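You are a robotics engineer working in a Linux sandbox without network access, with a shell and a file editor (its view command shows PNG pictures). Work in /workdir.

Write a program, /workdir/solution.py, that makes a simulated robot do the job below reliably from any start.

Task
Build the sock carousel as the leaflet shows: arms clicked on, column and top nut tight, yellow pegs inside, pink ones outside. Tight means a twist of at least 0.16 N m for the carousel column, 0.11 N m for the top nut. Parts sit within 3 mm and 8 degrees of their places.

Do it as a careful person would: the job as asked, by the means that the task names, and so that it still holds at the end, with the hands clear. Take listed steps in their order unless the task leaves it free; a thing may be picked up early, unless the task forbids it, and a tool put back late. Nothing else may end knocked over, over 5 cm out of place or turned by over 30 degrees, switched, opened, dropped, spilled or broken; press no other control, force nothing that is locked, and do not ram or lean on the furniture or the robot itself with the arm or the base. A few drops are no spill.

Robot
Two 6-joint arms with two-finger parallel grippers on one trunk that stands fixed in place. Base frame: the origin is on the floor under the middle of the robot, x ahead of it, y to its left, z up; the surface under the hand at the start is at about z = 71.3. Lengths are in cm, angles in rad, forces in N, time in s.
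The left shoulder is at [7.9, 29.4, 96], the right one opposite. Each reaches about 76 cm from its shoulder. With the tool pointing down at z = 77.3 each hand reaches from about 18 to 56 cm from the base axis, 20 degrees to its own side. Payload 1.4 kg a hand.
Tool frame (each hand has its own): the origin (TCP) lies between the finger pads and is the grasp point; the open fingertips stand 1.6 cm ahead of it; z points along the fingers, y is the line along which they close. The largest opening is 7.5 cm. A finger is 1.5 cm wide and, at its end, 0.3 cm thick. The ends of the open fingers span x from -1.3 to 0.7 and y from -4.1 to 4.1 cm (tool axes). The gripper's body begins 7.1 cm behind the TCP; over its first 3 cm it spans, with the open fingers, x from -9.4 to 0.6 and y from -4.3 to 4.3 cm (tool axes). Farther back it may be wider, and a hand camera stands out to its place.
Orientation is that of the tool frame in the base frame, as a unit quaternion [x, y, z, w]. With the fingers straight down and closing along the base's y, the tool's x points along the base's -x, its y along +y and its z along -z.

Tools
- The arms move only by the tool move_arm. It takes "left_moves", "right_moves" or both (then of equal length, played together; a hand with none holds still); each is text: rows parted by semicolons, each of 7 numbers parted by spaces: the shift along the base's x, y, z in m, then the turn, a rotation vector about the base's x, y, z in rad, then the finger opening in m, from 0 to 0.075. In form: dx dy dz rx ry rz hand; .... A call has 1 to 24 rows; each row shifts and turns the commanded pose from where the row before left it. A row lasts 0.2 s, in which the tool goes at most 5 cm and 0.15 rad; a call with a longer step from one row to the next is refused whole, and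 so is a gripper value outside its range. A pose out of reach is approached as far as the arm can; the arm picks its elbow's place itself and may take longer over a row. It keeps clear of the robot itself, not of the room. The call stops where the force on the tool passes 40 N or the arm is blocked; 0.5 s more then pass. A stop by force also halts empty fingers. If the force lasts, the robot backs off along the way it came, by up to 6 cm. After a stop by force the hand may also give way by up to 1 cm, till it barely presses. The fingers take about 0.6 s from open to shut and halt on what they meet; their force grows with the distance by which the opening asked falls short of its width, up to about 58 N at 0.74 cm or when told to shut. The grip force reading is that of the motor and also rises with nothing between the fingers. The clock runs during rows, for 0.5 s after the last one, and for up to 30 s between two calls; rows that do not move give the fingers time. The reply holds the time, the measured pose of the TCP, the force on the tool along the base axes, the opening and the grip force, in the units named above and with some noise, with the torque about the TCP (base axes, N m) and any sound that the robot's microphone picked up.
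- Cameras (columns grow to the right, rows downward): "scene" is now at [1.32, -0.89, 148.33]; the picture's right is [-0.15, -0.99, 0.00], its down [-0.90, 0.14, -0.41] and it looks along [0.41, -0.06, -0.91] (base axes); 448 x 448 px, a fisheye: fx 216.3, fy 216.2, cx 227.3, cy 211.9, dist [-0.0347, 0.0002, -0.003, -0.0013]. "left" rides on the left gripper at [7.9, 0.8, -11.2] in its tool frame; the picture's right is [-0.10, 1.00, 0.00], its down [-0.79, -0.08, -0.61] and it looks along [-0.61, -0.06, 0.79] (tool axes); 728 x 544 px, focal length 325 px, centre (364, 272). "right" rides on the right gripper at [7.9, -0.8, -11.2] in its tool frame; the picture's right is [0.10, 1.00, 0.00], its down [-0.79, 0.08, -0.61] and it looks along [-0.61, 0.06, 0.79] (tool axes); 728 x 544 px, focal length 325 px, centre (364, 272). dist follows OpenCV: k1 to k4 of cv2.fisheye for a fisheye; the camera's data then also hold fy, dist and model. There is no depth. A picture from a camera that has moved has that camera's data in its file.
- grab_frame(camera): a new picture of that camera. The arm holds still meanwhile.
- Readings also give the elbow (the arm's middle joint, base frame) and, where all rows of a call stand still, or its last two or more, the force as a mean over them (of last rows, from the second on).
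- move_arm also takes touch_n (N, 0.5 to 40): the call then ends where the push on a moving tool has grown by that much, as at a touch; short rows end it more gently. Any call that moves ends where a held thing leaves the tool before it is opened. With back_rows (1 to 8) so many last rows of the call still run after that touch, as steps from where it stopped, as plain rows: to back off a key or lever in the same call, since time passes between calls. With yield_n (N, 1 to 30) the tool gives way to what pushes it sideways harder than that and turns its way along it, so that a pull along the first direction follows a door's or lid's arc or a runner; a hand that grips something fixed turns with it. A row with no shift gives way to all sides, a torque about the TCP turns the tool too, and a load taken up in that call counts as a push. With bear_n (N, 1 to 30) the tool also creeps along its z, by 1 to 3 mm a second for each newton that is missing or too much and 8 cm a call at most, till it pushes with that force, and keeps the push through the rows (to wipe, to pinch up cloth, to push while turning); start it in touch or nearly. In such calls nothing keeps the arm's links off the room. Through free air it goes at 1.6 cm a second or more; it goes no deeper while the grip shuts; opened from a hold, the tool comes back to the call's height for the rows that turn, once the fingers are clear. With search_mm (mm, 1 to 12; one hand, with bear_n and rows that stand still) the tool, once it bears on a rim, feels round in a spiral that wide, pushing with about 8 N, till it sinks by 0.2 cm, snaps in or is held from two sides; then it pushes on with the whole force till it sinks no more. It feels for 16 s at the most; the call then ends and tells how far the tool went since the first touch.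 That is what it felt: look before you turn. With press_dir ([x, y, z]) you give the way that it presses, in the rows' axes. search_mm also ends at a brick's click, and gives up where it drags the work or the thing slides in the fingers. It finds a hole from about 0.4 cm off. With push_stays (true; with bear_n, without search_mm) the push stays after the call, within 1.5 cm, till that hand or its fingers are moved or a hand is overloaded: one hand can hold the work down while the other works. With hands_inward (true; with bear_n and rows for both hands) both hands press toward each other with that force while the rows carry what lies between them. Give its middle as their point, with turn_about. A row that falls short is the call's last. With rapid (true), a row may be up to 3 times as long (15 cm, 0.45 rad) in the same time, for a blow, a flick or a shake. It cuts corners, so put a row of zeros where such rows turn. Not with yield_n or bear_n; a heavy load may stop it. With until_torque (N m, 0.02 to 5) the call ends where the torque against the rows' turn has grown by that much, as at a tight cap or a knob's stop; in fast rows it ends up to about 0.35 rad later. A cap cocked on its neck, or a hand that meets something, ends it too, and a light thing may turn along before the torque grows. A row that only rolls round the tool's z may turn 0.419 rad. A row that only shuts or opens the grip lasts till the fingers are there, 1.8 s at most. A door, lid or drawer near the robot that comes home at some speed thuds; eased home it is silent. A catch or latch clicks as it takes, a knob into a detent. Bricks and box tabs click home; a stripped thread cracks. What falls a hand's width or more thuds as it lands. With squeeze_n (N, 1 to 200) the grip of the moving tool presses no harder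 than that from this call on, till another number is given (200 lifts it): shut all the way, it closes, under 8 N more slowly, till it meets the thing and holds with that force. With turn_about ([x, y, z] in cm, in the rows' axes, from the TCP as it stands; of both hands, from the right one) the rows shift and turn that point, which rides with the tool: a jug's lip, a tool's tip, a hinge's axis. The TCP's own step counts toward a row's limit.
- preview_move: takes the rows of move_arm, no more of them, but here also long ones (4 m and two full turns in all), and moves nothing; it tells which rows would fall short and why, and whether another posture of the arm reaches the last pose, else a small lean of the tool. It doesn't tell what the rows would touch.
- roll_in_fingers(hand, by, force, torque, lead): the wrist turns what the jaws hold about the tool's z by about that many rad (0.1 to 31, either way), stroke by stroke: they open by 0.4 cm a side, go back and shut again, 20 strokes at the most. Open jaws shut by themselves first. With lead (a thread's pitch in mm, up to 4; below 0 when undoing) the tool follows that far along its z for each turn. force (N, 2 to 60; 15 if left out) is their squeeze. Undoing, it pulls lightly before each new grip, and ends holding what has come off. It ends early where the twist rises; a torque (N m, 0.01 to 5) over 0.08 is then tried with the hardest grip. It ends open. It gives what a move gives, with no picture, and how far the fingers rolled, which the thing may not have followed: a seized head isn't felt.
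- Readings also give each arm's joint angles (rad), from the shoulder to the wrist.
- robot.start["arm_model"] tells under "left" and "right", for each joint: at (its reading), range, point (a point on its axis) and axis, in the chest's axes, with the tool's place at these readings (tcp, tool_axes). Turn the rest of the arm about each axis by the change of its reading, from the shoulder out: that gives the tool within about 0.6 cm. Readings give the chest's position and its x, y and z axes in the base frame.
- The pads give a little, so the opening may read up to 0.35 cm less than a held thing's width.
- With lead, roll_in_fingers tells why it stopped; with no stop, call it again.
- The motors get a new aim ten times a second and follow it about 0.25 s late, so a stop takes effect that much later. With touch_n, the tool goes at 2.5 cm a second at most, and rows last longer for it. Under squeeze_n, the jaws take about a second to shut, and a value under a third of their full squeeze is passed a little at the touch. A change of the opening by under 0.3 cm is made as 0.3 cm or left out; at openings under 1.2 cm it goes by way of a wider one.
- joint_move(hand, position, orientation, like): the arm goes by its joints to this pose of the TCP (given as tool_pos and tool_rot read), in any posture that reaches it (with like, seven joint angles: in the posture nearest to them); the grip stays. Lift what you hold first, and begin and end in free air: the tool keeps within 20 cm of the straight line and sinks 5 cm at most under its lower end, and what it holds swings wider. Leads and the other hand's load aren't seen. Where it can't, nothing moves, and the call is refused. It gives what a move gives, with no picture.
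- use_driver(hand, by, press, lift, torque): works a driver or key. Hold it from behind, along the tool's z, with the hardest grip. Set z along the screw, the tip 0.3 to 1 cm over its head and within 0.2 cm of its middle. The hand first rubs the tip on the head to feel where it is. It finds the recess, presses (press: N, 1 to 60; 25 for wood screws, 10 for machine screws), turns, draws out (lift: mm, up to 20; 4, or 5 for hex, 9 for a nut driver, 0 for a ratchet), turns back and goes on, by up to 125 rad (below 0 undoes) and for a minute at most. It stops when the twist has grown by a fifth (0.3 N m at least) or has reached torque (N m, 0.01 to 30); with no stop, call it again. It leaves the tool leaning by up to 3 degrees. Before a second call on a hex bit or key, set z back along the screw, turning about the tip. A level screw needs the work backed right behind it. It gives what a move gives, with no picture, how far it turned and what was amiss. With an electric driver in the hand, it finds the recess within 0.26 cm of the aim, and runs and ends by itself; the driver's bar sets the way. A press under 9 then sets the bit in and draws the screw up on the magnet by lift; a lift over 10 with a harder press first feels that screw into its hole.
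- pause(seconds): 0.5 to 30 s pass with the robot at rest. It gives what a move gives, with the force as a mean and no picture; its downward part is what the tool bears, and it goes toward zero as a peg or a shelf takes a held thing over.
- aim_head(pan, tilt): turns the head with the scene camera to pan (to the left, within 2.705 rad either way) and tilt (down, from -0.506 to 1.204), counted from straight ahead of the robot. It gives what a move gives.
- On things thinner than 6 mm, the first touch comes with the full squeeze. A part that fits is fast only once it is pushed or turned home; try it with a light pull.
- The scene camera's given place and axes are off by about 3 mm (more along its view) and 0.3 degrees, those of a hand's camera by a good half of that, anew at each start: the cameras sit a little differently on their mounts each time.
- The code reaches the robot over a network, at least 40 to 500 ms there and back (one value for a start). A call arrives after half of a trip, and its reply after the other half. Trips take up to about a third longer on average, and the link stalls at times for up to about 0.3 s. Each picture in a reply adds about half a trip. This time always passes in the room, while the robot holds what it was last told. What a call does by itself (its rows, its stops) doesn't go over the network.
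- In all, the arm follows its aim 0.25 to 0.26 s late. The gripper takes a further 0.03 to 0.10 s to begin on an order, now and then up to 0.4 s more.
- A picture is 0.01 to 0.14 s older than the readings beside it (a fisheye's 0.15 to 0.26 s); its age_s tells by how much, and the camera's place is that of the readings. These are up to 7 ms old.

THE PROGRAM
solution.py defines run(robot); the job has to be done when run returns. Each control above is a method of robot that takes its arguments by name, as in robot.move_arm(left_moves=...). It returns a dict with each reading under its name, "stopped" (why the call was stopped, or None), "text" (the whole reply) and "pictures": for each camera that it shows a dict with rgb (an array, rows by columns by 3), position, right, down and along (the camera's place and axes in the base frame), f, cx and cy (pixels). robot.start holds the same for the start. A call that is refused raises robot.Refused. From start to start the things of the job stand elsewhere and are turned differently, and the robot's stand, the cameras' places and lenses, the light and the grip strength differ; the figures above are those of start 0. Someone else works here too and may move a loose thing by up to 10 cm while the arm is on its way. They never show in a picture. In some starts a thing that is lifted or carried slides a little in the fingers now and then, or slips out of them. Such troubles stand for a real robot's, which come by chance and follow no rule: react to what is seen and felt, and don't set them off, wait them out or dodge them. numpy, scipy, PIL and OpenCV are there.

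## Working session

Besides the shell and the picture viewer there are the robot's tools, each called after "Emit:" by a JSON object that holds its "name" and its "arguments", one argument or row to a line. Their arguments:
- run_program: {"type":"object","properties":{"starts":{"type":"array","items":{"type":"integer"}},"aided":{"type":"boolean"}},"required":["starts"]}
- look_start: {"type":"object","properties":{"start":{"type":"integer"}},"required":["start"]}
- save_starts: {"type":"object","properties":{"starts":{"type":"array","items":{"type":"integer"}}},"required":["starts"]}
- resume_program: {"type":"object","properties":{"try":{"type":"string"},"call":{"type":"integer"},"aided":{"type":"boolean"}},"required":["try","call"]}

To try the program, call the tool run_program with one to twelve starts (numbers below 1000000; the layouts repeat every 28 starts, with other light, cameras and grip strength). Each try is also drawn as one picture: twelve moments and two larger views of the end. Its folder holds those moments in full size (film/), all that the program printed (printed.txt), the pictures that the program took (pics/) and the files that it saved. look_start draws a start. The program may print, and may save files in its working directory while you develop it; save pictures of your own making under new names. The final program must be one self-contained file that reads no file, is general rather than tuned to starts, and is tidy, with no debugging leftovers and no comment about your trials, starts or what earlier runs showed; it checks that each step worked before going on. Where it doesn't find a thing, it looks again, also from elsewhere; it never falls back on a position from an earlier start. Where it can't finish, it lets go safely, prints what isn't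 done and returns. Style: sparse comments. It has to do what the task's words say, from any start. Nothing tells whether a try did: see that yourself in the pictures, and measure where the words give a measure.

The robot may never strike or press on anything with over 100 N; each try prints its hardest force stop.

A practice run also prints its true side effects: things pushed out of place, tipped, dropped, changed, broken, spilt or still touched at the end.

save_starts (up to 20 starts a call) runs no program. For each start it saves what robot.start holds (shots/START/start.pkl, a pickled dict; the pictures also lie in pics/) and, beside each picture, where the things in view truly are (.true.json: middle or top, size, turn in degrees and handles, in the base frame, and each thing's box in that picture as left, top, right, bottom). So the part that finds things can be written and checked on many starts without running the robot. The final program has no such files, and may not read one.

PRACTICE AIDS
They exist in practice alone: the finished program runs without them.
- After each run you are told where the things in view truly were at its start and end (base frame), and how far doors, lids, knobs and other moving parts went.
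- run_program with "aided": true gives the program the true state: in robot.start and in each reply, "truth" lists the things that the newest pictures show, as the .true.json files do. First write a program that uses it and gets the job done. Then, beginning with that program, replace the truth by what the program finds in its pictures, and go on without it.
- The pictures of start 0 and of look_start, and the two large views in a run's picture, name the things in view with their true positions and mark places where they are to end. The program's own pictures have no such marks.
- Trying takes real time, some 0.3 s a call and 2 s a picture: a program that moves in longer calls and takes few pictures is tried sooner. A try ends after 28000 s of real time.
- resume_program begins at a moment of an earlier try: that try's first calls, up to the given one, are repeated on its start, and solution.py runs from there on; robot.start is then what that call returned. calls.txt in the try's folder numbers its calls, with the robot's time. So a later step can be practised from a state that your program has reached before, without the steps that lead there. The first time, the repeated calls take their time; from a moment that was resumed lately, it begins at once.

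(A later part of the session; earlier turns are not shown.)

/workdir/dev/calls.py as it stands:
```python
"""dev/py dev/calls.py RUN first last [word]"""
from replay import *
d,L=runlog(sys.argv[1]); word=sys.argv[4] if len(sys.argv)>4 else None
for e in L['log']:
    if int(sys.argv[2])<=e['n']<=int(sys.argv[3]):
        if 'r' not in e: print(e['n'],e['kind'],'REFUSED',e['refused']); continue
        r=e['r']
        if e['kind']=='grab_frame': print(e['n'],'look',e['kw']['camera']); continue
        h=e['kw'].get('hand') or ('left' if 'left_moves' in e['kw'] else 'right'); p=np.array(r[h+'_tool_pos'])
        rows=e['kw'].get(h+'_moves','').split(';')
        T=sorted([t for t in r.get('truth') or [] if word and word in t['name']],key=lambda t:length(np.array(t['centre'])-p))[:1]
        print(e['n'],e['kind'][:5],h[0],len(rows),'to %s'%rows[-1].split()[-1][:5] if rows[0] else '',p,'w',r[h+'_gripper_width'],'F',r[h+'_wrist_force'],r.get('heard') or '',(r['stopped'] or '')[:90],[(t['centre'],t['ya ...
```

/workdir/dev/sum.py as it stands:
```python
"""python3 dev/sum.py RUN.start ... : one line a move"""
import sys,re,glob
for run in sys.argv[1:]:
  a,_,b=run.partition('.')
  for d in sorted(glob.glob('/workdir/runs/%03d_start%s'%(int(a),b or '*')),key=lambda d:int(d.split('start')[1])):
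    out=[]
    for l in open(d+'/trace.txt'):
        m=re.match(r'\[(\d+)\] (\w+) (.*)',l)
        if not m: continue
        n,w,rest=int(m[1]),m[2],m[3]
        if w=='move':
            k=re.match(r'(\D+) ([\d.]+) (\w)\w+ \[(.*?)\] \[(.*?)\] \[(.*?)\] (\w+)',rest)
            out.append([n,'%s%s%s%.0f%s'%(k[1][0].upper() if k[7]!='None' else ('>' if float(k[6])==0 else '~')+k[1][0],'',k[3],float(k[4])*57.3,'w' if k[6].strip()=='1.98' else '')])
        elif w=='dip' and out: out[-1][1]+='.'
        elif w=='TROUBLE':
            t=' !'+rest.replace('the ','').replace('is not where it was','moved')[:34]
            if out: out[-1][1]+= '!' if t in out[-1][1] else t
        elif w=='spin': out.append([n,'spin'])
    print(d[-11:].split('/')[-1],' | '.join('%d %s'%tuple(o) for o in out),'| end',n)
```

Emit:
{"name": "run_program", "arguments": {
  "starts": [29,33,34,39,41,42],
  "aided": true
}}

```text
start 29: the program ran to its end; ended at 1370 s after 729 calls; force stops 0; side effects: none; picture: runs/060_start29/film.png
truly, at the start (base frame, cm): weighted carousel foot middle [37.8, 6.1, 75.8], turned -91.0 degrees; carousel hub middle [48.3, -24.1, 75.1], turned -125.0 degrees; carousel arm middle [23.7, -17.2, 74.5], turned -106.0 degrees; carousel arm middle [30.4, -15.8, 74.5], turned -90.0 degrees; carousel arm middle [36.0, -13.1, 74.5], turned -89.0 degrees; carousel arm middle [46.2, -9.7, 74.5], turned -100.0 degrees; yellow sock peg middle [44.6, -32.5, 76.6], turned 139.0 degrees; yellow sock peg middle [20.9, -27.7, 76.6], turned 162.0 degrees; yellow sock peg middle [41.3, -15.9, 76.6], turned 88.0 degrees; yellow sock peg middle [38.8, -22.3, 76.6], turned 23.0 degrees; pink sock peg middle [32.1, -8.1, 76.6], turned 170.0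 degrees; pink sock peg middle [41.5, -10.3, 76.6], turned 174.0 degrees; pink sock peg middle [47.9, -37.4, 76.6], turned -103.0 degrees; carousel column middle [26.3, -3.3, 75.6], turned -171.0 degrees; top nut middle [63.9, -34.8, 75.0], turned -179.0 degrees; peg block middle [32.5, -29.5, 75.2], turned -90.0 degrees
truly, at the end (base frame, cm): weighted carousel foot middle [37.7, 6.0, 75.8], turned -92.0 degrees; carousel arm middle [39.8, 11.7, 86.4], turned 70.0 degrees; carousel arm middle [35.6, 0.5, 86.4], turned -112.0 degrees; carousel arm middle [43.3, 3.9, 86.4], turned -22.0 degrees; carousel arm middle [32.2, 8.2, 86.4], turned 159.0 degrees; yellow sock peg middle [39.8, 11.6, 85.6], turned -110.0 degrees; pink sock peg middle [41.1, 15.2, 85.6], turned -109.0 degrees; carousel column middle [37.7, 6.0, 82.1], turned -139.0 degrees; top nut middle [37.7, 6.0, 88.0], turned -107.0 degrees; winch bridge middle [38.5, 47.0, 74.4], turned -90.0 degrees; peg block middle [32.5, -29.5, 75.2], turned -90.0 degrees; sock middle [-7.7, -57.5, 71.8], its own corners (two of the hem, then the upper outer ends) [[10.1, -64.8, 72.2], [-3.7, -49.5, 71.5], [-27.6, -55.7, 71.6], [-24.8, -63.3, 71.7]], the middle of its top edge [-2.5, -57.9, 71.5], 100% lying open; guide roller middle [37.5, 60.5, 75.3], turned -90.0 degrees; crank arm middle [36.5, 28.3, 75.4], turned -90.0 degrees; brake disc middle [43.0, 33.0, 74.5], turned -90.0 degrees; thrust bush middle [45.0, 61.0, 74.4], turned -90.0 degrees
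Trying again: the arm is not where it was

start 33: the program ran to its end; ended at 1615 s after 855 calls; force stops 0; side effects: none; picture: runs/060_start33/film.png
truly, at the start (base frame, cm): weighted carousel foot middle [36.6, -19.8, 75.8], turned -96.0 degrees; carousel hub middle [59.6, -64.4, 75.1], turned -165.0 degrees; carousel arm middle [31.3, -39.8, 74.5], turned -65.0 degrees; carousel arm middle [48.0, -36.4, 74.5], turned -64.0 degrees; carousel arm middle [29.2, -30.2, 74.5], turned -180.0 degrees; carousel arm middle [46.1, -63.2, 74.5], turned 173.0 degrees; yellow sock peg middle [37.3, -41.3, 76.6], turned -155.0 degrees; yellow sock peg middle [50.8, -26.8, 76.6], turned 171.0 degrees; yellow sock peg middle [38.6, -45.0, 76.6], turned -23.0 degrees; pink sock peg middle [20.9, -25.9, 76.6], turned 104.0 degrees; pink sock peg middle [29.9, -47.4, 76.6], turned 41.0 degrees; pink sock peg middle [24.6, -17.4, 76.6], turned 63.0 degrees; carousel column middle [50.7, -17.6, 75.6], turned 73.0 degrees; top nut middle [48.3, -56.6, 75.0], turned 82.0 degrees; crank arm middle [36.5, 3.3, 75.4], turned -90.0 degrees; crank grip middle [43.5, -0.5, 75.7], turned 90.0 degrees
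truly, at the end (base frame, cm): weighted carousel foot middle [36.6, -19.8, 75.8], turned -96.0 degrees; carousel hub middle [36.7, -19.8, 85.8], turned -72.0 degrees; carousel arm middle [42.3, -17.9, 86.4], turned 19.0 degrees; carousel arm middle [34.9, -14.1, 86.4], turned 106.0 degrees; carousel arm middle [30.9, -21.5, 86.4], turned -165.0 degrees; carousel arm middle [38.6, -25.5, 86.4], turned -70.0 degrees; yellow sock peg middle [38.6, -25.4, 85.6], turned 109.0 degrees; yellow sock peg middle [31.0, -21.5, 85.6], turned -165.0 degrees; yellow sock peg middle [42.3, -17.9, 85.6], turned -161.0 degrees; yellow sock peg middle [35.0, -14.1, 85.6], turned 106.0 degrees; pink sock peg middle [33.9, -10.5, 85.6], turned 107.0 degrees; pink sock peg middle [45.8, -16.8, 85.6], turned 19.0 degrees; pink sock peg middle [27.4, -22.4, 85.6], turned 15.0 degrees; pink sock peg middle [39.8, -28.9, 85.6], turned 109.0 degrees; carousel column middle [36.6, -19.8, 82.1], turned -122.0 degrees; top nut middle [36.6, -19.8, 88.0], turned 167.0 degrees
Trying again: the column is not where it was
Trying again: no hand can take hold of the pink peg
Trying again: no hand can take hold of the pink peg

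start 34: the program ran to its end; ended at 1493 s after 823 calls; force stops 0; side effects: none; picture: runs/060_start34/film.png
truly, at the start (base frame, cm): weighted carousel foot middle [25.9, 21.5, 75.8], turned -53.0 degrees; carousel hub middle [54.2, 7.2, 75.1], turned -45.0 degrees; carousel arm middle [32.0, 32.5, 74.5], turned 135.0 degrees; carousel arm middle [30.2, 2.2, 74.5], turned 42.0 degrees; carousel arm middle [48.7, -19.0, 74.5], turned 48.0 degrees; carousel arm middle [37.5, 9.2, 74.5], turned -15.0 degrees; yellow sock peg middle [59.8, 2.7, 76.6], turned 74.0 degrees; yellow sock peg middle [45.2, 4.4, 76.6], turned -170.0 degrees; pink sock peg middle [40.5, -3.9, 76.6], turned -137.0 degrees; pink sock peg middle [51.3, 1.9, 76.6], turned 100.0 degrees; pink sock peg middle [33.9, -2.0, 76.6], turned -47.0 degrees; carousel column middle [45.1, 16.3, 75.6], turned 127.0 degrees; top nut middle [67.8, 3.6, 75.0], turned -68.0 degrees; carousel leaflet middle [55.4, 28.5, 87.3], turned -45.0 degrees; sock middle [38.7, -56.7, 71.8], its own corners (two of the hem, then the upper outer ends) [[56.5, -49.3, 72.2], [35.9, -48.2, 71.5], [23.4, -69.5, 71.6], [30.7, -72.9, 71.7]], the middle of its top edge [42.7, -53.3, 71.5], 100% lying open; axle cap middle [26.2, 43.8, 74.7], turned 135.0 degrees
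truly, at the end (base frame, cm): weighted carousel foot middle [25.9, 21.5, 75.8], turned -54.0 degrees; carousel hub middle [25.9, 21.5, 85.8], turned 67.0 degrees; carousel arm middle [31.4, 19.2, 86.4], turned -22.0 degrees; carousel arm middle [23.6, 16.0, 86.4], turned -113.0 degrees; carousel arm middle [20.5, 23.9, 86.4], turned 156.0 degrees; carousel arm middle [28.3, 26.9, 86.4], turned 67.0 degrees; yellow sock peg middle [20.5, 23.9, 85.6], turned 155.0 degrees; yellow sock peg middle [23.6, 16.0, 85.6], turned -113.0 degrees; yellow sock peg middle [28.3, 26.9, 85.6], turned -113.0 degrees; pink sock peg middle [17.1, 25.5, 85.7], turned -23.0 degrees; pink sock peg middle [29.8, 30.3, 85.7], turned -113.0 degrees; pink sock peg middle [22.1, 12.6, 85.6], turned 66.0 degrees; carousel column middle [25.9, 21.5, 82.2], turned 94.0 degrees; top nut middle [25.9, 21.5, 88.0], turned -94.0 degrees; spacer sleeve middle [19.8, 53.0, 76.3], turned -45.0 degrees; spacer sleeve middle [23.7, 49.1, 76.3], turned -45.0 degrees
Trying again: the yellow peg is not where it was

start 39: the program ran to its end; ended at 1882 s after 1164 calls; force stops 0; side effects: none; picture: runs/060_start39/film.png
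truly, at the start (base frame, cm): weighted carousel foot middle [26.4, 16.9, 75.8], turned -35.0 degrees; carousel hub middle [70.5, -4.0, 75.1], turned -40.0 degrees; carousel arm middle [25.4, -1.4, 74.5], turned -43.0 degrees; carousel arm middle [33.6, 1.6, 74.5], turned -31.0 degrees; carousel arm middle [44.6, 6.6, 74.5], turned -47.0 degrees; carousel arm middle [38.8, 23.6, 74.5], turned -33.0 degrees; yellow sock peg middle [40.7, -2.7, 76.6], turned 0.0 degrees; yellow sock peg middle [46.0, -22.4, 76.6], turned 103.0 degrees; yellow sock peg middle [55.0, -11.3, 76.6], turned 58.0 degrees; pink sock peg middle [48.8, -18.0, 76.6], turned 118.0 degrees; pink sock peg middle [61.5, -1.0, 76.6], turned -108.0 degrees; pink sock peg middle [39.1, 14.1, 76.6], turned 63.0 degrees; pink sock peg middle [55.3, -16.2, 76.6], turned 44.0 degrees; carousel column middle [49.6, 14.6, 75.6], turned -11.0 degrees; top nut middle [57.2, 2.9, 75.0], turned -121.0 degrees; carousel leaflet middle [55.4, 28.5, 87.3], turned -45.0 degrees
truly, at the end (base frame, cm): weighted carousel foot middle [26.3, 16.9, 75.8], turned -35.0 degrees; carousel hub middle [26.3, 16.9, 85.8], turned -138.0 degrees; carousel arm middle [30.8, 20.9, 86.4], turned 41.0 degrees; carousel arm middle [21.8, 12.9, 86.4], turned -138.0 degrees; carousel arm middle [22.3, 21.4, 86.4], turned 131.0 degrees; carousel arm middle [30.3, 12.5, 86.4], turned -47.0 degrees; yellow sock peg middle [30.8, 20.9, 85.6], turned 43.0 degrees; yellow sock peg middle [22.3, 21.4, 85.6], turned -50.0 degrees; yellow sock peg middle [21.8, 13.0, 85.6], turned -138.0 degrees; yellow sock peg middle [30.3, 12.5, 85.6], turned 132.0 degrees; pink sock peg middle [33.6, 23.3, 85.6], turned -138.0 degrees; pink sock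 peg middle [19.9, 24.1, 85.6], turned -49.0 degrees; pink sock peg middle [32.8, 9.8, 85.6], turned 132.0 degrees; pink sock peg middle [19.1, 10.5, 85.6], turned 42.0 degrees; carousel column middle [26.3, 16.9, 82.1], turned 60.0 degrees; top nut middle [26.3, 16.9, 88.0], turned -107.0 degrees
Trying again: the column does not go in
Trying again: the hub is not where it was
Trying again: the hub is not held properly

start 41: the program ran to its end; ended at 1592 s after 894 calls; force stops 0; side effects: none; picture: runs/060_start41/film.png
truly, at the start (base frame, cm): weighted carousel foot middle [28.0, 23.6, 75.8], turned -50.0 degrees; carousel hub middle [52.8, 8.1, 75.1], turned -39.0 degrees; carousel arm middle [27.5, 6.3, 74.5], turned -39.0 degrees; carousel arm middle [60.9, -11.0, 74.5], turned 12.0 degrees; carousel arm middle [38.9, 0.2, 74.5], turned -43.0 degrees; carousel arm middle [42.0, 7.1, 74.5], turned -44.0 degrees; yellow sock peg middle [47.9, -21.2, 76.6], turned -40.0 degrees; yellow sock peg middle [40.7, -19.1, 76.6], turned 25.0 degrees; yellow sock peg middle [33.2, 12.2, 76.6], turned 35.0 degrees; pink sock peg middle [33.7, 5.9, 76.6], turned -164.0 degrees; pink sock peg middle [26.6, -3.1, 76.6], turned -32.0 degrees; pink sock peg middle [56.2, 2.8, 76.6], turned -169.0 degrees; pink sock peg middle [71.2, 4.2, 76.6], turned 65.0 degrees; carousel column middle [42.7, 16.1, 75.6], turned 107.0 degrees; top nut middle [64.5, -1.9, 75.0], turned -46.0 degrees; peg block middle [47.4, -8.5, 75.2], turned -45.0 degrees
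truly, at the end (base frame, cm): weighted carousel foot middle [28.0, 23.6, 75.8], turned -49.0 degrees; carousel hub middle [28.0, 23.6, 85.8], turned -113.0 degrees; carousel arm middle [22.5, 26.0, 86.4], turned 157.0 degrees; carousel arm middle [30.3, 29.1, 86.4], turned 67.0 degrees; carousel arm middle [25.6, 18.2, 86.4], turned -114.0 degrees; carousel arm middle [33.5, 21.3, 86.4], turned -23.0 degrees; yellow sock peg middle [25.6, 18.2, 85.6], turned -114.0 degrees; yellow sock peg middle [33.5, 21.3, 85.6], turned -24.0 degrees; yellow sock peg middle [22.5, 26.0, 85.6], turned -24.0 degrees; yellow sock peg middle [30.3, 29.1, 85.6], turned 66.0 degrees; pink sock peg middle [19.0, 27.4, 85.7], turned -25.0 degrees; pink sock peg middle [24.0, 14.8, 85.7], turned -115.0 degrees; pink sock peg middle [36.9, 19.8, 85.6], turned 156.0 degrees; pink sock peg middle [31.8, 32.5, 85.6], turned -114.0 degrees; carousel column middle [28.0, 23.6, 82.1], turned 60.0 degrees; top nut middle [28.0, 23.6, 88.0], turned -30.0 degrees
Trying again: the pink peg is not where it was
Trying again: the pink peg is not where it was
Trying again: the pink peg is not where it was
Trying again: the pink peg is not where it was

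start 42: the program ran to its end; ended at 1070 s after 723 calls; force stops 0; side effects: cr top is still touched; picture: runs/060_start42/film.png
truly, at the start (base frame, cm): weighted carousel foot middle [46.6, 6.4, 75.8], turned -81.0 degrees; carousel hub middle [58.1, -21.3, 75.1], turned 166.0 degrees; carousel arm middle [35.7, -16.8, 74.5], turned -92.0 degrees; carousel arm middle [40.9, -15.4, 74.5], turned -99.0 degrees; carousel arm middle [45.4, -17.0, 74.5], turned -86.0 degrees; carousel arm middle [49.7, -16.5, 74.5], turned -82.0 degrees; yellow sock peg middle [55.5, -46.3, 76.6], turned 5.0 degrees; yellow sock peg middle [41.2, -42.5, 76.6], turned 136.0 degrees; yellow sock peg middle [33.1, -7.9, 76.6], turned -19.0 degrees; yellow sock peg middle [31.7, -16.7, 76.6], turned 178.0 degrees; pink sock peg middle [54.5, -29.5, 76.6], turned 105.0 degrees; pink sock peg middle [64.4, -42.4, 76.6], turned 50.0 degrees; pink sock peg middle [32.3, -1.7, 76.6], turned 60.0 degrees; pink sock peg middle [39.8, -7.3, 76.6], turned -169.0 degrees; carousel column middle [55.4, -7.4, 75.6], turned 8.0 degrees; top nut middle [73.6, -38.1, 75.0], turned 130.0 degrees
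truly, at the end (base frame, cm): weighted carousel foot middle [46.6, 6.4, 75.8], turned -81.0 degrees; carousel hub middle [46.5, 6.5, 85.8], turned -167.0 degrees; carousel arm middle [52.4, 7.9, 86.4], turned 13.0 degrees; carousel arm middle [47.9, 0.7, 86.4], turned -76.0 degrees; carousel arm middle [45.2, 12.3, 86.4], turned 103.0 degrees; carousel arm middle [40.8, 5.0, 86.4], turned -165.0 degrees; yellow sock peg middle [55.5, -46.3, 76.6], turned 5.0 degrees; yellow sock peg middle [41.2, -42.5, 76.6], turned 136.0 degrees; carousel column middle [46.6, 6.4, 82.1], turned -179.0 degrees; top nut middle [47.8, 6.2, 89.6], turned 159.0 degrees; crank grip middle [53.5, 24.5, 75.7], turned 90.0 degrees; crank arm middle [46.5, 28.3, 75.4], turned -90.0 degrees; thumb nut middle [60.0, 27.7, 74.7], turned 90.0 degrees; carousel leaflet middle [74.4, -9.0, 87.3], turned -90.0 degrees; brake disc middle [53.0, 33.0, 74.5], turned -90.0 degrees; thumb nut middle [60.0, 33.5, 74.7], turned 90.0 degrees
Trying again: the arm is not where it was
Trying again: the arm is held too much askew
  r = _umath_linalg.det(a, signature=signature)
Traceback (most recent call last):
  File "solution.py", line 2838, in run
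    W.build()
    ~~~~~~~^^
  File "solution.py", line 2640, in build
    if self.attempt(self.next_step):
       ~~~~~~~~~~~~^^^^^^^^^^^^^^^^
  File "solution.py", line 2605, in attempt
    return step(*arguments)
  File "solution.py", line 2633, in next_step
    return self.screw(kind)
           ~~~~~~~~~~^^^^^^
  File "solution.py", line 2500, in screw
    if self.stroke(hand, level, opening, kind):
       ~~~~~~~~~~~^^^^^^^^^^^^^^^^^^^^^^^^^^^^
  File "solution.py", line 2519, in stroke
    free = hand.follow(hand.joints_for(tool @ about(Z, rolls)), 2, rapid=True, until_torque=0.11) and hand.torque[2] < 0.2
           ~~~~~~~~~~~^^^^^^^^^^^^^^^^^^^^^^^^^^^^^^^^^^^^^^^^^^^^^^^^^^^^^^^^^^^^^^^^^^^^^^^^^^^
  File "solution.py", line 1446, in follow
    return self.send(aims, opening, **options)
           ~~~~~~~~~^^^^^^^^^^^^^^^^^^^^^^^^^^
  File "solution.py", line 1416, in send
    steps = gap(tools[1:], tools[:-1]) / (3 if options.get('rapid') else 1)
            ~~~^^^^^^^^^^^^^^^^^^^^^^^
  File "solution.py", line 67, in gap
    return np.concatenate([frame[..., :3, 3] - origin[..., :3, 3], angles(turn)], -1)
                                                                   ~~~~~~^^^^^^
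  File "solution.py", line 27, in angles
    return Rotation.from_matrix(matrix.reshape(-1, 3, 3)).as_rotvec().reshape(matrix.shape[:-1])
           ~~~~~~~~~~~~~~~~~~~~^^^^^^^^^^^^^^^^^^^^^^^^^^
  File "scipy/spatial/transform/_rotation.pyx", line 1159, in scipy.spatial.transform._rotation.Rotation.from_matrix
numpy.linalg.LinAlgError: SVD did not converge
```

```bash
cd /workdir; python3 dev/sum.py 60; tail -60 runs/060_start42/trace.txt | cut -c1-260
```

```text
060_start29 45 ~cr-90 | 65 Cr60. | 167 Hr20. | 201 Ar10.. | 254 Al10. | 286 Al40. | 311 ~ar30 !arm moved | 320 Ar10. | 344 Nr30. | 448 Yr20. | 474 Yr20. | 505 Yr30. | 538 spin | 549 spin | 556 Yr-15. | 588 Pr20. | 627 Pr40. | 654 Pr-15. | 688 Pl0. | end 728
060_start33 45 ~pr-15w | 66 ~ar10 | 84 ~pr10 | 105 ~cr90 !column moved | 107 Cr75.. | 228 Hr46. | 260 Ar20. | 287 Ar30.. | 330 Ar30. | 365 spin | 372 Ar0. | 405 Nr20. | 509 Yr10. | 537 Yr10. | 564 Yr10. | 591 Yr10. | 617 Pr20. | 650 Pr20. | 688 Pr0. | 730 ~pr0 | 749 ~pr0 !no hand can take hold of pink peg! | 783 >pr15 | 790 ~pr-27w | 811 Pr10. | end 854
060_start34 44 ~al30 | 67 ~al10 | 87 ~cl-40 | 107 Cl0. | 196 Hl30. | 233 Al0. | 260 Al0. | 286 Ar30.. | 329 Al30. | 361 ~nl52 | 381 Nl20. | 489 Yl20. | 522 Yr40 !yellow peg moved | 527 Yr50. | 564 Yr50. | 601 Yl-15. | 631 Pl10. | 662 Pl30. | 717 Pl10. | 745 spin | 753 Pl50. | end 821
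060_start39 44 ~pr30 | 63 ~cl90 | 86 ~cl90 | 106 ~al10 | 127 Cl68.......... !column does not go in | 317 Cl40.. | 423 >hr52 | 435 >hr52 | 443 >hr46 !hub moved | 452 ~hl52 !hub is not held properly | 470 ~hl52 | 492 Hl10. | 527 Al10. | 554 spin | 561 Al-15. | 593 Al10. | 622 spin | 629 Al10.. | 665 Nl30. | 773 Yl20. | 804 Yr20. | 854 Yr40.. | 906 spin | 916 Yr40w. | 954 Pr20. | 988 Pl40. | 1020 spin | 1027 spin | 1034 Pr20. | 1067 ~pl47w | 1091 ~pr42w | 1116 spin | 1125 Pl0. | end 1163
060_start41 44 ~cl-50 | 70 Cl30.. | 173 Hl30. | 214 Al0. | 259 spin | 266 Ar40..... | 380 Al0. | 410 spin | 417 Ar30. | 449 Nr52. | 563 Yl20. | 598 Yl-15. | 626 Yr30. | 656 Yr50. | 691 Pl10. | 727 Pl10. | 756 Pl30. | 785 spin | 792 ~pl60w !pink peg moved | 794 ~pl59w !pink peg moved | 798 ~pl60w !pink peg moved | 800 ~pl63w | 823 Pl-15 !pink peg moved | 825 Pl-15. | end 893
060_start42 45 ~cr115 | 68 Cr68... | 240 Hr30. | 281 Ar20 !arm moved | 283 Ar20 !arm is held too much askew | 306 ~ar10 | 327 Ar40. | 363 spin | 370 spin | 381 Ar30... | 440 Ar-15.... | 511 spin | 521 Al20.. | 564 Nr52......... | end 717
[661]    miss [ 1.35  0.42 -0.24  0.1   0.05 -0.  ]
[663]    held 0.56 107.00 [ 2.11 -0.02  0.47]
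   [663] met 0.85/44 0.90/754 dz -0.00 spun [-0.04  0.02  0.13] [-0.1 -0.2 13. ] [(-167.0, 0)]  ERR nut lean 52 along -1.36 prior -1.42 lat 0.29
[663]    miss [0.37 0.06 0.4  0.09 0.09 0.  ]
[664] dip 0.09 [-2.6 -1.7  4.6] [([47.5, 7.0, 89.3], 155.0, 9, 87.8)]
   [665] met 0.95/40 0.85/769 dz 0.04 spun [-0.05  0.01  0.  ] [-0.1 -0.1 12.9] [(-167.0, 0)]  ERR nut lean 52 along -1.24 prior -1.31 lat 0.40
[665] sunk 0.15 [-0.13 -0.08  0.03] [-0.16 -0.1  -0.15]
[667]    held 0.59 106.00 [ 2.12 -0.03  0.44]
   [667] met 0.75/34 0.92/737 dz 0.07 spun [-0.1  -0.01  0.04] [-0.1 -0.1 13. ] [(-167.0, 0)]  ERR nut lean 52 along -1.38 prior -1.41 lat 0.34
[667]    miss [ 6.02  0.1  -2.03 -0.06  0.41 -0.  ]
[670]    held 0.65 93.00 [1.12 0.01 1.61]
   [670] met 0.75/37 0.90/761 dz -0.06 spun [-0.28 -0.16  0.15] [-0.3 -0.3 12.8] [(-167.0, 0)]  ERR nut lean 52 along -0.35 prior -0.35 lat 0.14
[670]    miss [-14.27  -0.63  -1.51  -0.08   4.68   0.  ]
[673]    held 0.52 95.00 [1.18 0.02 1.61]
   [673] met 0.84/57 0.92/595 dz -0.07 spun [-0.29 -0.22  0.23] [ 0.2 -0.4 12.8] [(-167.0, 0)]  ERR nut lean 52 along -0.33 prior -0.33 lat 0.14
[673]    miss [ 0.7  -0.05  0.07 -0.3  -0.63  0.  ]
[674] dip -0.08 [-3.7 -4.2  3.8] [([47.3, 7.0, 89.1], 156.0, 2, 87.9)]
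   [675] met 0.89/53 0.89/597 dz -0.21 spun [-0.25 -0.2   0.24] [ 0.1 -0.2 12.7] [(-167.0, 0)]  ERR nut lean 52 along -0.32 prior -0.32 lat 0.08
[675] sunk -0.14 [ 0.27  0.17 -0.06] [0.41 0.33 0.14]
[677]    held 0.57 96.00 [1.19 0.02 1.63]
   [677] met 0.86/52 0.90/593 dz -0.04 spun [-0.29 -0.22  0.24] [ 0.2 -0.4 12.8] [(-167.0, 0)]  ERR nut lean 52 along -0.32 prior -0.34 lat 0.07
[677]    miss [-4.57 -0.28  0.08 -0.31 -0.78  0.  ]
[680]    held 0.57 94.00 [1.13 0.01 1.68]
   [680] met 0.94/45 0.93/607 dz -0.11 spun [-0.33 -0.24  0.3 ] [ 0.1 -0.4 13. ] [(-167.0, 0)]  ERR nut lean 52 along -0.32 prior -0.40 lat 0.23
[680]    miss [-0.48  2.95 -0.41  0.18  0.12 -0.  ]
[683]    held 0.59 95.00 [1.15 0.   1.67]
   [683] met 0.91/44 0.92/611 dz -0.13 spun [-0.32 -0.23  0.31] [ 0.1 -0.3 13.1] [(-167.0, 0)]  ERR nut lean 52 along -0.36 prior -0.43 lat 0.23
[683]    miss [-0.36  0.38 -0.4  -0.12 -0.11 -0.  ]
[684] dip -0.13 [-1.8 -2.2  4.1] [([47.1, 6.9, 89.1], 156.0, 0, 88.1)]
   [685] met 0.90/49 0.89/611 dz -0.20 spun [-0.3  -0.23  0.26] [ 0.1 -0.3 13. ] [(-167.0, 0)]  ERR nut lean 52 along -0.31 prior -0.38 lat 0.13
[685] sunk -0.17 [-0.02 -0.01  0.  ] [0.26 0.24 0.17]
[687]    held 0.55 95.00 [ 1.14 -0.    1.65]
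   [687] met 0.80/37 0.91/669 dz -0.08 spun [-0.36 -0.24  0.29] [-0.1 -0.3 13.2] [(-167.0, 0)]  ERR nut lean 52 along -0.42 prior -0.49 lat 0.17
[687]    miss [-6.37 -1.02 -1.39  0.1   0.04  0.  ]
[690]    held 0.52 94.00 [1.15 0.01 1.64]
   [690] met 0.88/49 0.90/644 dz -0.14 spun [-0.35 -0.25  0.31] [ 0.2 -0.4 13.1] [(-167.0, 0)]  ERR nut lean 52 along -0.41 prior -0.48 lat 0.23
[690]    miss [-0.4   0.33  0.13  0.04 -0.2  -0.  ]
[691] dip -0.12 [-2.3 -2.3  3.6] [([46.9, 6.8, 89.1], 157.0, 2, 88.0)]
   [692] met 0.84/56 0.87/634 dz -0.27 spun [-0.29 -0.21  0.32] [-0.1 -0.2 13. ] [(-167.0, 0)]  ERR nut lean 52 along -0.33 prior -0.40 lat 0.23
[692] sunk -0.25 [-0.25 -0.16  0.06] [0.1  0.13 0.25]
[694]    held 0.69 64.00 [1.33 0.01 1.64]
   [694] met 0.84/35 0.90/705 dz -0.12 spun [-0.34 -0.23  0.28] [-0.1 -0.3 13.2] [(-167.0, 0)]  ERR nut lean 52 along -0.16 prior -0.16 lat 0.05
[694]    miss [-4.32 -0.85 -1.33  0.27 -7.52  0.  ]
[700]    held 0.72 64.00 [1.32 0.01 1.68]
   [700] met 0.81/49 0.76/161 dz -0.09 spun [-0.09 -0.02  0.12] [-0.4 -0.7 17.9] [(-167.0, 0)]  ERR nut lean 52 along 0.29 prior 0.26 lat 0.07
[700]    miss [-4.41 -0.22 -0.57 -0.07  0.08  0.  ]
[704]    held 0.76 64.00 [1.31 0.01 1.69]
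   [704] met 0.68/50 0.71/161 dz -0.06 spun [-0.06 -0.04  0.07] [-0.4 -0.4 17.5] [(-167.0, 0)]  ERR nut lean 52 along 0.29 prior 0.24 lat 0.11
[704]    miss [-0.53 -0.32 -0.47 -0.06  0.22  0.  ]
[705] dip 0.34 [-1.6 -2.3  3.5] [([46.1, 6.1, 88.9], 155.0, 20, 86.8)]
   [706] met 0.82/56 0.69/174 dz 0.03 spun [-0.08 -0.01 -0.11] [-0.7 -0.1 17.1] [(-167.0, 0)]  ERR nut lean 52 along 0.26 prior 0.21 lat 0.28
[706] sunk 0.43 [-0.27 -0.17  0.06] [-0.24 -0.15 -0.43]
[707]    land -0.23 0.08 [0.6 0.2 2.4]
[708] seated [-1.1  0.2 -0.2] [([46.1, 6.1, 88.9], 155.0, 20, 86.7)]
   [712] met 0.48/53 0.45/226 dz -0.20 spun [-0.   -0.02  0.12] [-0.5  0.1 10.1] [(-167.0, 0)] 
[712] inspect nut 0 0.14 met 0.40 68.00 colour 0.93 0.87
   [717] met 0.61/157 0.95/277 dz -0.07 spun [-0.03 -0.    0.04] [-0.   0.1 13.6] [(-167.0, 0)] 
[717] inspect nut 0 0.43 met 0.44 90.08 colour 1.00 0.97
== state 717 t=1057 cpu=155 [('nut', 0)]
   [719] met 0.56/148 0.90/298 dz -0.01 spun [ 0.02 -0.02 -0.01] [-0.5  0.5 13.3] [(-167.0, 0)] 
```

View /workdir/runs/060_start29/film.png

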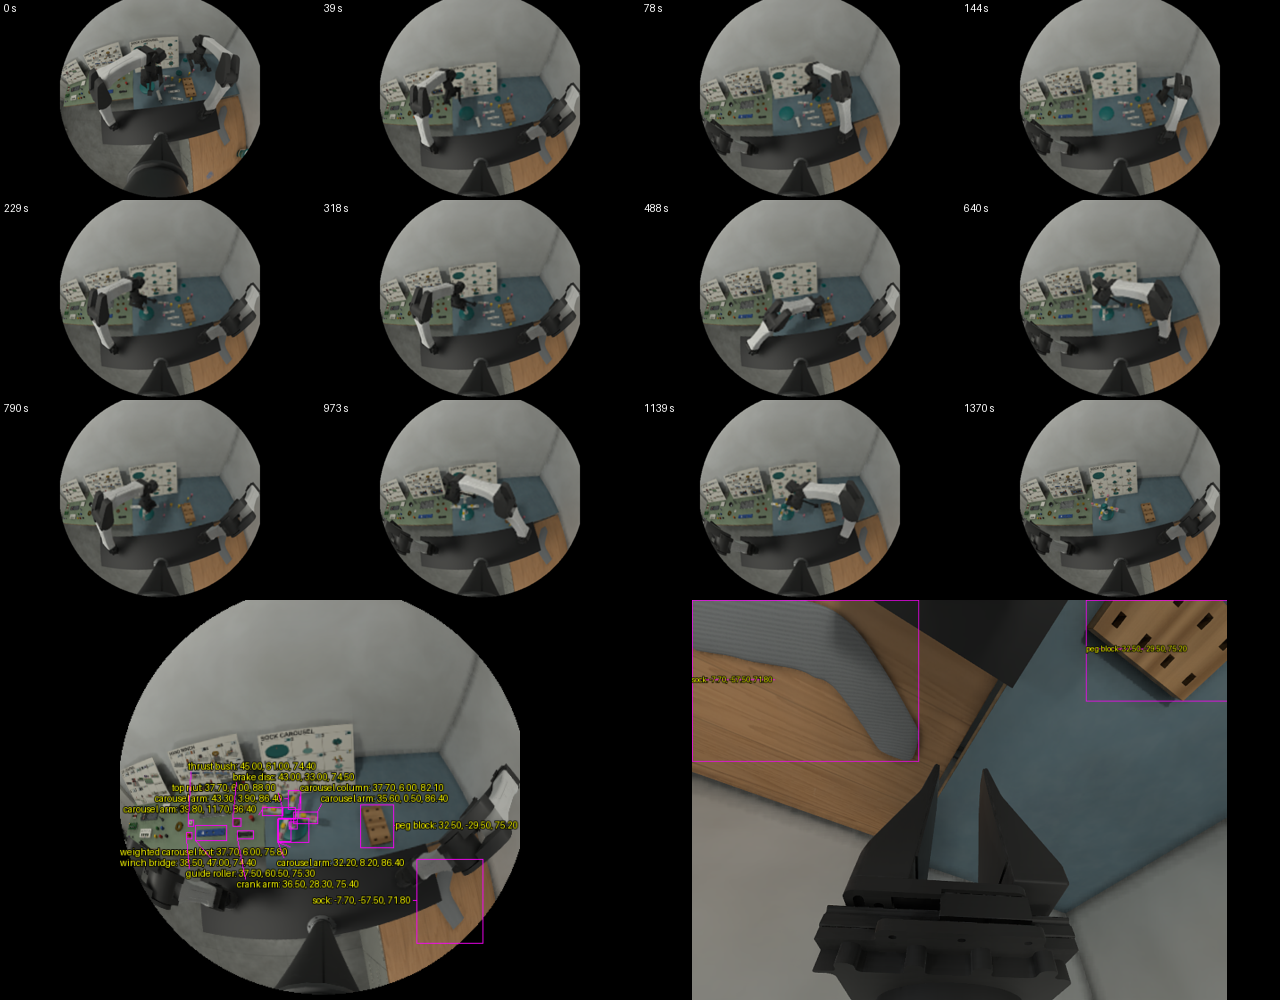

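```bash
cd /workdir && awk -F'[][]' '$2>=560 && $2<=625' runs/060_start42/trace.txt | cut -c1-230 | head -70; dev/py dev/calls.py 60.42 564 590 | cut -c1-200
```

```text
   [560] met 0.78/97 0.90/681 dz -0.11 spun [-0.03  0.04  0.09] [-0.3  0.5 12.7] [(-167.0, 1)] SKEW seen -0.0 true 0 ERR arm lean 20 along -0.10 prior -0.17 lat 0.09
[560] skew [-0.64 -0.83  2.09  0.06]
[560] seated [ 1.1 -2.   3.7] [([52.4, 7.8, 86.4], 13.0, 1, 85.8)]
   [564] met 0.81/52 0.92/566 dz -0.03 spun [-0.05  0.02  0.09] [ 0.3 -0.  13.5] [(-167.0, 0)] 
[564] inspect arm 0 0.02 met 0.98 118.00 colour 0.96 0.95
[564] move nut 1.58 right [0.91] [0.41] [2.85] 0 [ 73.18 -38.22  75.  ]
[568] confirm nut 0.82 106.00 0.92 1.00 [-0.04 -0.18 -0.04 -0.   -0.   -0.03] [ 0.02  0.   -0.01]
[571] confirm nut 0.67 107.00 0.80 1.00 [ 0.08  0.26  0.01 -0.    0.    0.09] [-0.05 -0.01  0.01]
[572] pick miss [-0.09 -0.02 -0.13  0.    0.01  0.  ]
[576]    held 0.54 96.00 [ 1.22 -0.01  1.69]
   [576] met 0.57/29 0.91/563 dz 0.07 spun [-0.16 -0.11  0.12] [-0.3 -0.5 13.2] [(-167.0, 0)]  ERR nut lean 52 along -0.30 prior -0.29 lat 0.18
[576]    miss [ 8.54 -6.48 -4.   -0.58  1.2  -0.  ]
[578]    held 0.50 95.00 [1.26 0.01 1.66]
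   [578] met 0.71/45 0.93/523 dz -0.01 spun [-0.27 -0.2   0.19] [ 0.  -0.5 13. ] [(-167.0, 0)]  ERR nut lean 52 along -0.44 prior -0.38 lat 0.11
[578]    miss [ 4.48  0.48 -2.09  0.41  0.21  0.  ]
[581]    held 0.54 95.00 [1.31 0.05 1.59]
   [581] met 0.85/53 0.92/568 dz 0.09 spun [-0.12 -0.05  0.09] [-0.2 -0.2 12.9] [(-167.0, 0)]  ERR nut lean 52 along -0.20 prior -0.05 lat 0.17
[581]    miss [-2.75 -2.17  0.57 -0.44 -0.09  0.  ]
[584]    held 0.55 95.00 [1.28 0.02 1.64]
   [584] met 0.91/55 0.92/560 dz 0.09 spun [-0.09 -0.05  0.1 ] [-0.1 -0.2 12.8] [(-167.0, 0)]  ERR nut lean 52 along -0.22 prior -0.12 lat 0.12
[584]    miss [-0.47  0.17  0.37  0.06 -0.2  -0.  ]
[585] dip 0.25 [-4.7 -3.5  2.3] [([46.7, 6.5, 89.0], 156.0, 6, 87.6)]
   [586] met 0.98/60 0.90/530 dz 0.03 spun [-0.04 -0.    0.06] [-0. -0. 13.] [(-167.0, 0)]  ERR nut lean 52 along -0.09 prior 0.00 lat 0.16
[586] sunk 0.23 [-0.03 -0.02  0.01] [ 0.   -0.01 -0.23]
[588]    held 0.58 103.00 [1.8  0.03 1.  ]
   [588] met 0.80/52 0.93/569 dz 0.11 spun [-0.1  -0.04  0.09] [-0.  -0.3 12.9] [(-167.0, 0)]  ERR nut lean 52 along -0.79 prior -0.79 lat 0.29
[588]    miss [12.01  0.03 -1.44 -0.01 -4.88  0.  ]
[594]    held 0.52 104.00 [ 1.87 -0.01  0.89]
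   [594] met 0.90/42 0.93/731 dz -0.00 spun [-0.09 -0.02  0.16] [-0.  -0.2 13.1] [(-167.0, 0)]  ERR nut lean 52 along -0.96 prior -0.84 lat 0.17
[594]    miss [ 2.9   3.89 -0.31  0.46 -0.3   0.  ]
[597]    held 0.55 105.00 [ 1.88 -0.    0.9 ]
   [597] met 0.89/38 0.55/741 dz 0.04 spun [-0.08 -0.05  0.1 ] [-0.4  0.  13.4] [(-167.0, 0)]  ERR nut lean 52 along -1.20 prior -1.08 lat 0.27
[597]    miss [ 3.78  0.65  0.32 -0.12 -0.18  0.  ]
[602]    held 0.54 104.00 [1.88 0.   0.93]
   [602] met 0.92/37 0.93/751 dz -0.08 spun [-0.3 -0.2  0.2] [-0.  -0.2 13.2] [(-167.0, 0)]  ERR nut lean 52 along -1.14 prior -1.07 lat 0.22
[602]    miss [-0.34 -0.05 -0.12 -0.26 -0.27 -0.  ]
[603] dip -0.06 [-2.2 -3.   4.1] [([47.8, 7.2, 89.3], 156.0, 8, 87.8)]
   [604] met 0.94/33 0.90/753 dz 0.03 spun [-0.3  -0.2   0.02] [-0.2 -0.1 13.2] [(-167.0, 0)]  ERR nut lean 52 along -1.20 prior -1.13 lat 0.39
[604] sunk 0.10 [ 0.1   0.07 -0.02] [ 0.16  0.13 -0.1 ]
[606]    held 0.54 104.00 [1.85 0.05 0.94]
   [606] met 0.64/36 0.93/731 dz 0.04 spun [-0.07 -0.    0.09] [-0.1 -0.1 13.3] [(-167.0, 0)]  ERR nut lean 52 along -0.81 prior -0.75 lat 0.23
[606]    miss [-6.44 -1.92 -0.96 -0.64  0.27 -0.  ]
[612]    held 0.60 105.00 [ 1.88 -0.01  0.91]
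   [612] met 0.77/42 0.91/750 dz -0.04 spun [-0.31 -0.2   0.18] [-0.2 -0.3 13.1] [(-167.0, 0)]  ERR nut lean 52 along -1.24 prior -1.15 lat 0.24
[612]    miss [ 5.56  0.08 -0.71  0.57 -0.21  0.  ]
[617]    held 0.52 103.00 [1.84 0.02 0.99]
   [617] met 0.82/36 0.90/748 dz -0.06 spun [-0.29 -0.19  0.2 ] [-0.1 -0.3 12.9] [(-167.0, 0)]  ERR nut lean 52 along -1.11 prior -1.13 lat 0.23
[617]    miss [-0.06 -3.29 -0.02  0.16 -0.28  0.  ]
[620]    held 0.58 104.00 [ 1.91 -0.01  0.86]
   [620] met 0.84/35 0.92/748 dz -0.05 spun [-0.32 -0.21  0.19] [-0.  -0.3 12.8] [(-167.0, 0)]  ERR nut lean 52 along -1.33 prior -1.19 lat 0.21
[620]    miss [ 1.77 -0.19 -0.1  -0.14 -0.13  0.  ]
[625]    held 0.48 105.00 [1.88 0.   0.92]
   [625] met 0.83/38 0.89/760 dz 0.06 spun [-0.31 -0.19  0.04] [-0.2 -0.3 12.8] [(-167.0, 0)]  ERR nut lean 52 along -1.19 prior -1.12 lat 0.33
[625]    miss [-0.3  -0.85  1.29 -0.13 -0.34  0.  ]
564 look left
565 move_ l 22 to 0.030 [ 12.63  47.28 102.29] w 3.0 F [1.6, 1.1, 1.4]   []
566 joint r 1  [ 12.63 -47.22 102.37] w 3.0 F [-0.8, 0.0, -0.9]   []
567 move_ r 23 to 0.047 [ 68.13 -38.75  80.84] w 4.71 F [-5.7, 0.5, 0.2]   []
568 look right
569 move_ r 8 to 0.047 [ 71.12 -39.27  79.2 ] w 4.71 F [-5.3, 1.8, 1.6]   []
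570 move_ r 4 to 0.047 [ 71.08 -39.33  78.99] w 4.71 F [-5.0, 1.0, 1.9]   []
571 look right
572 move_ r 4 to 0.047 [ 73.05 -38.91  77.44] w 4.71 F [-9.2, 1.1, 1.8]   []
573 move_ r 1 to 0.000 [ 73.1  -38.9   77.45] w 2.89 F [-7.3, 1.6, 2.1]   []
574 move_ r 4 to 0.000 [ 73.18 -38.92  81.71] w 2.89 F [-0.1, -0.6, -1.7]   []
575 move_ r 22 to 0.000 [45.4   7.09 92.97] w 2.89 F [4.0, 4.8, 0.2]   []
576 look right
577 move_ r 5 to 0.000 [46.25  6.92 92.2 ] w 2.89 F [-1.7, -1.0, 0.7]   []
578 look right
579 move_ r 4 to 0.000 [46.46  7.04 91.45] w 2.89 F [-3.8, -2.7, -0.5]   []
580 move_ r 4 to 0.000 [46.52  7.12 91.55] w 2.89 F [-2.8, -2.0, -0.1]   []
581 look right
582 move_ r 4 to 0.000 [46.53  6.92 91.8 ] w 2.89 F [-0.4, 1.0, -2.4]   []
583 move_ r 4 to 0.000 [46.41  6.9  91.71] w 2.89 F [-0.9, -0.9, -2.3]   []
584 look right
585 move_ r 3 to 0.000 [46.33  6.9  90.94] w 2.89 F [-4.7, -3.5, 2.3]   []
586 look right
587 move_ r 3 to 0.000 [46.45  6.93 92.24] w 2.89 F [1.1, 1.5, -1.4]   []
588 look right
589 move_ r 10 to 0.000 [46.67  7.03 92.03] w 2.89 F [2.7, 2.4, -0.2]   []
590 move_ r 4 to 0.000 [46.67  7.04 92.03] w 2.89 F [2.4, 2.6, -1.1]   []
```

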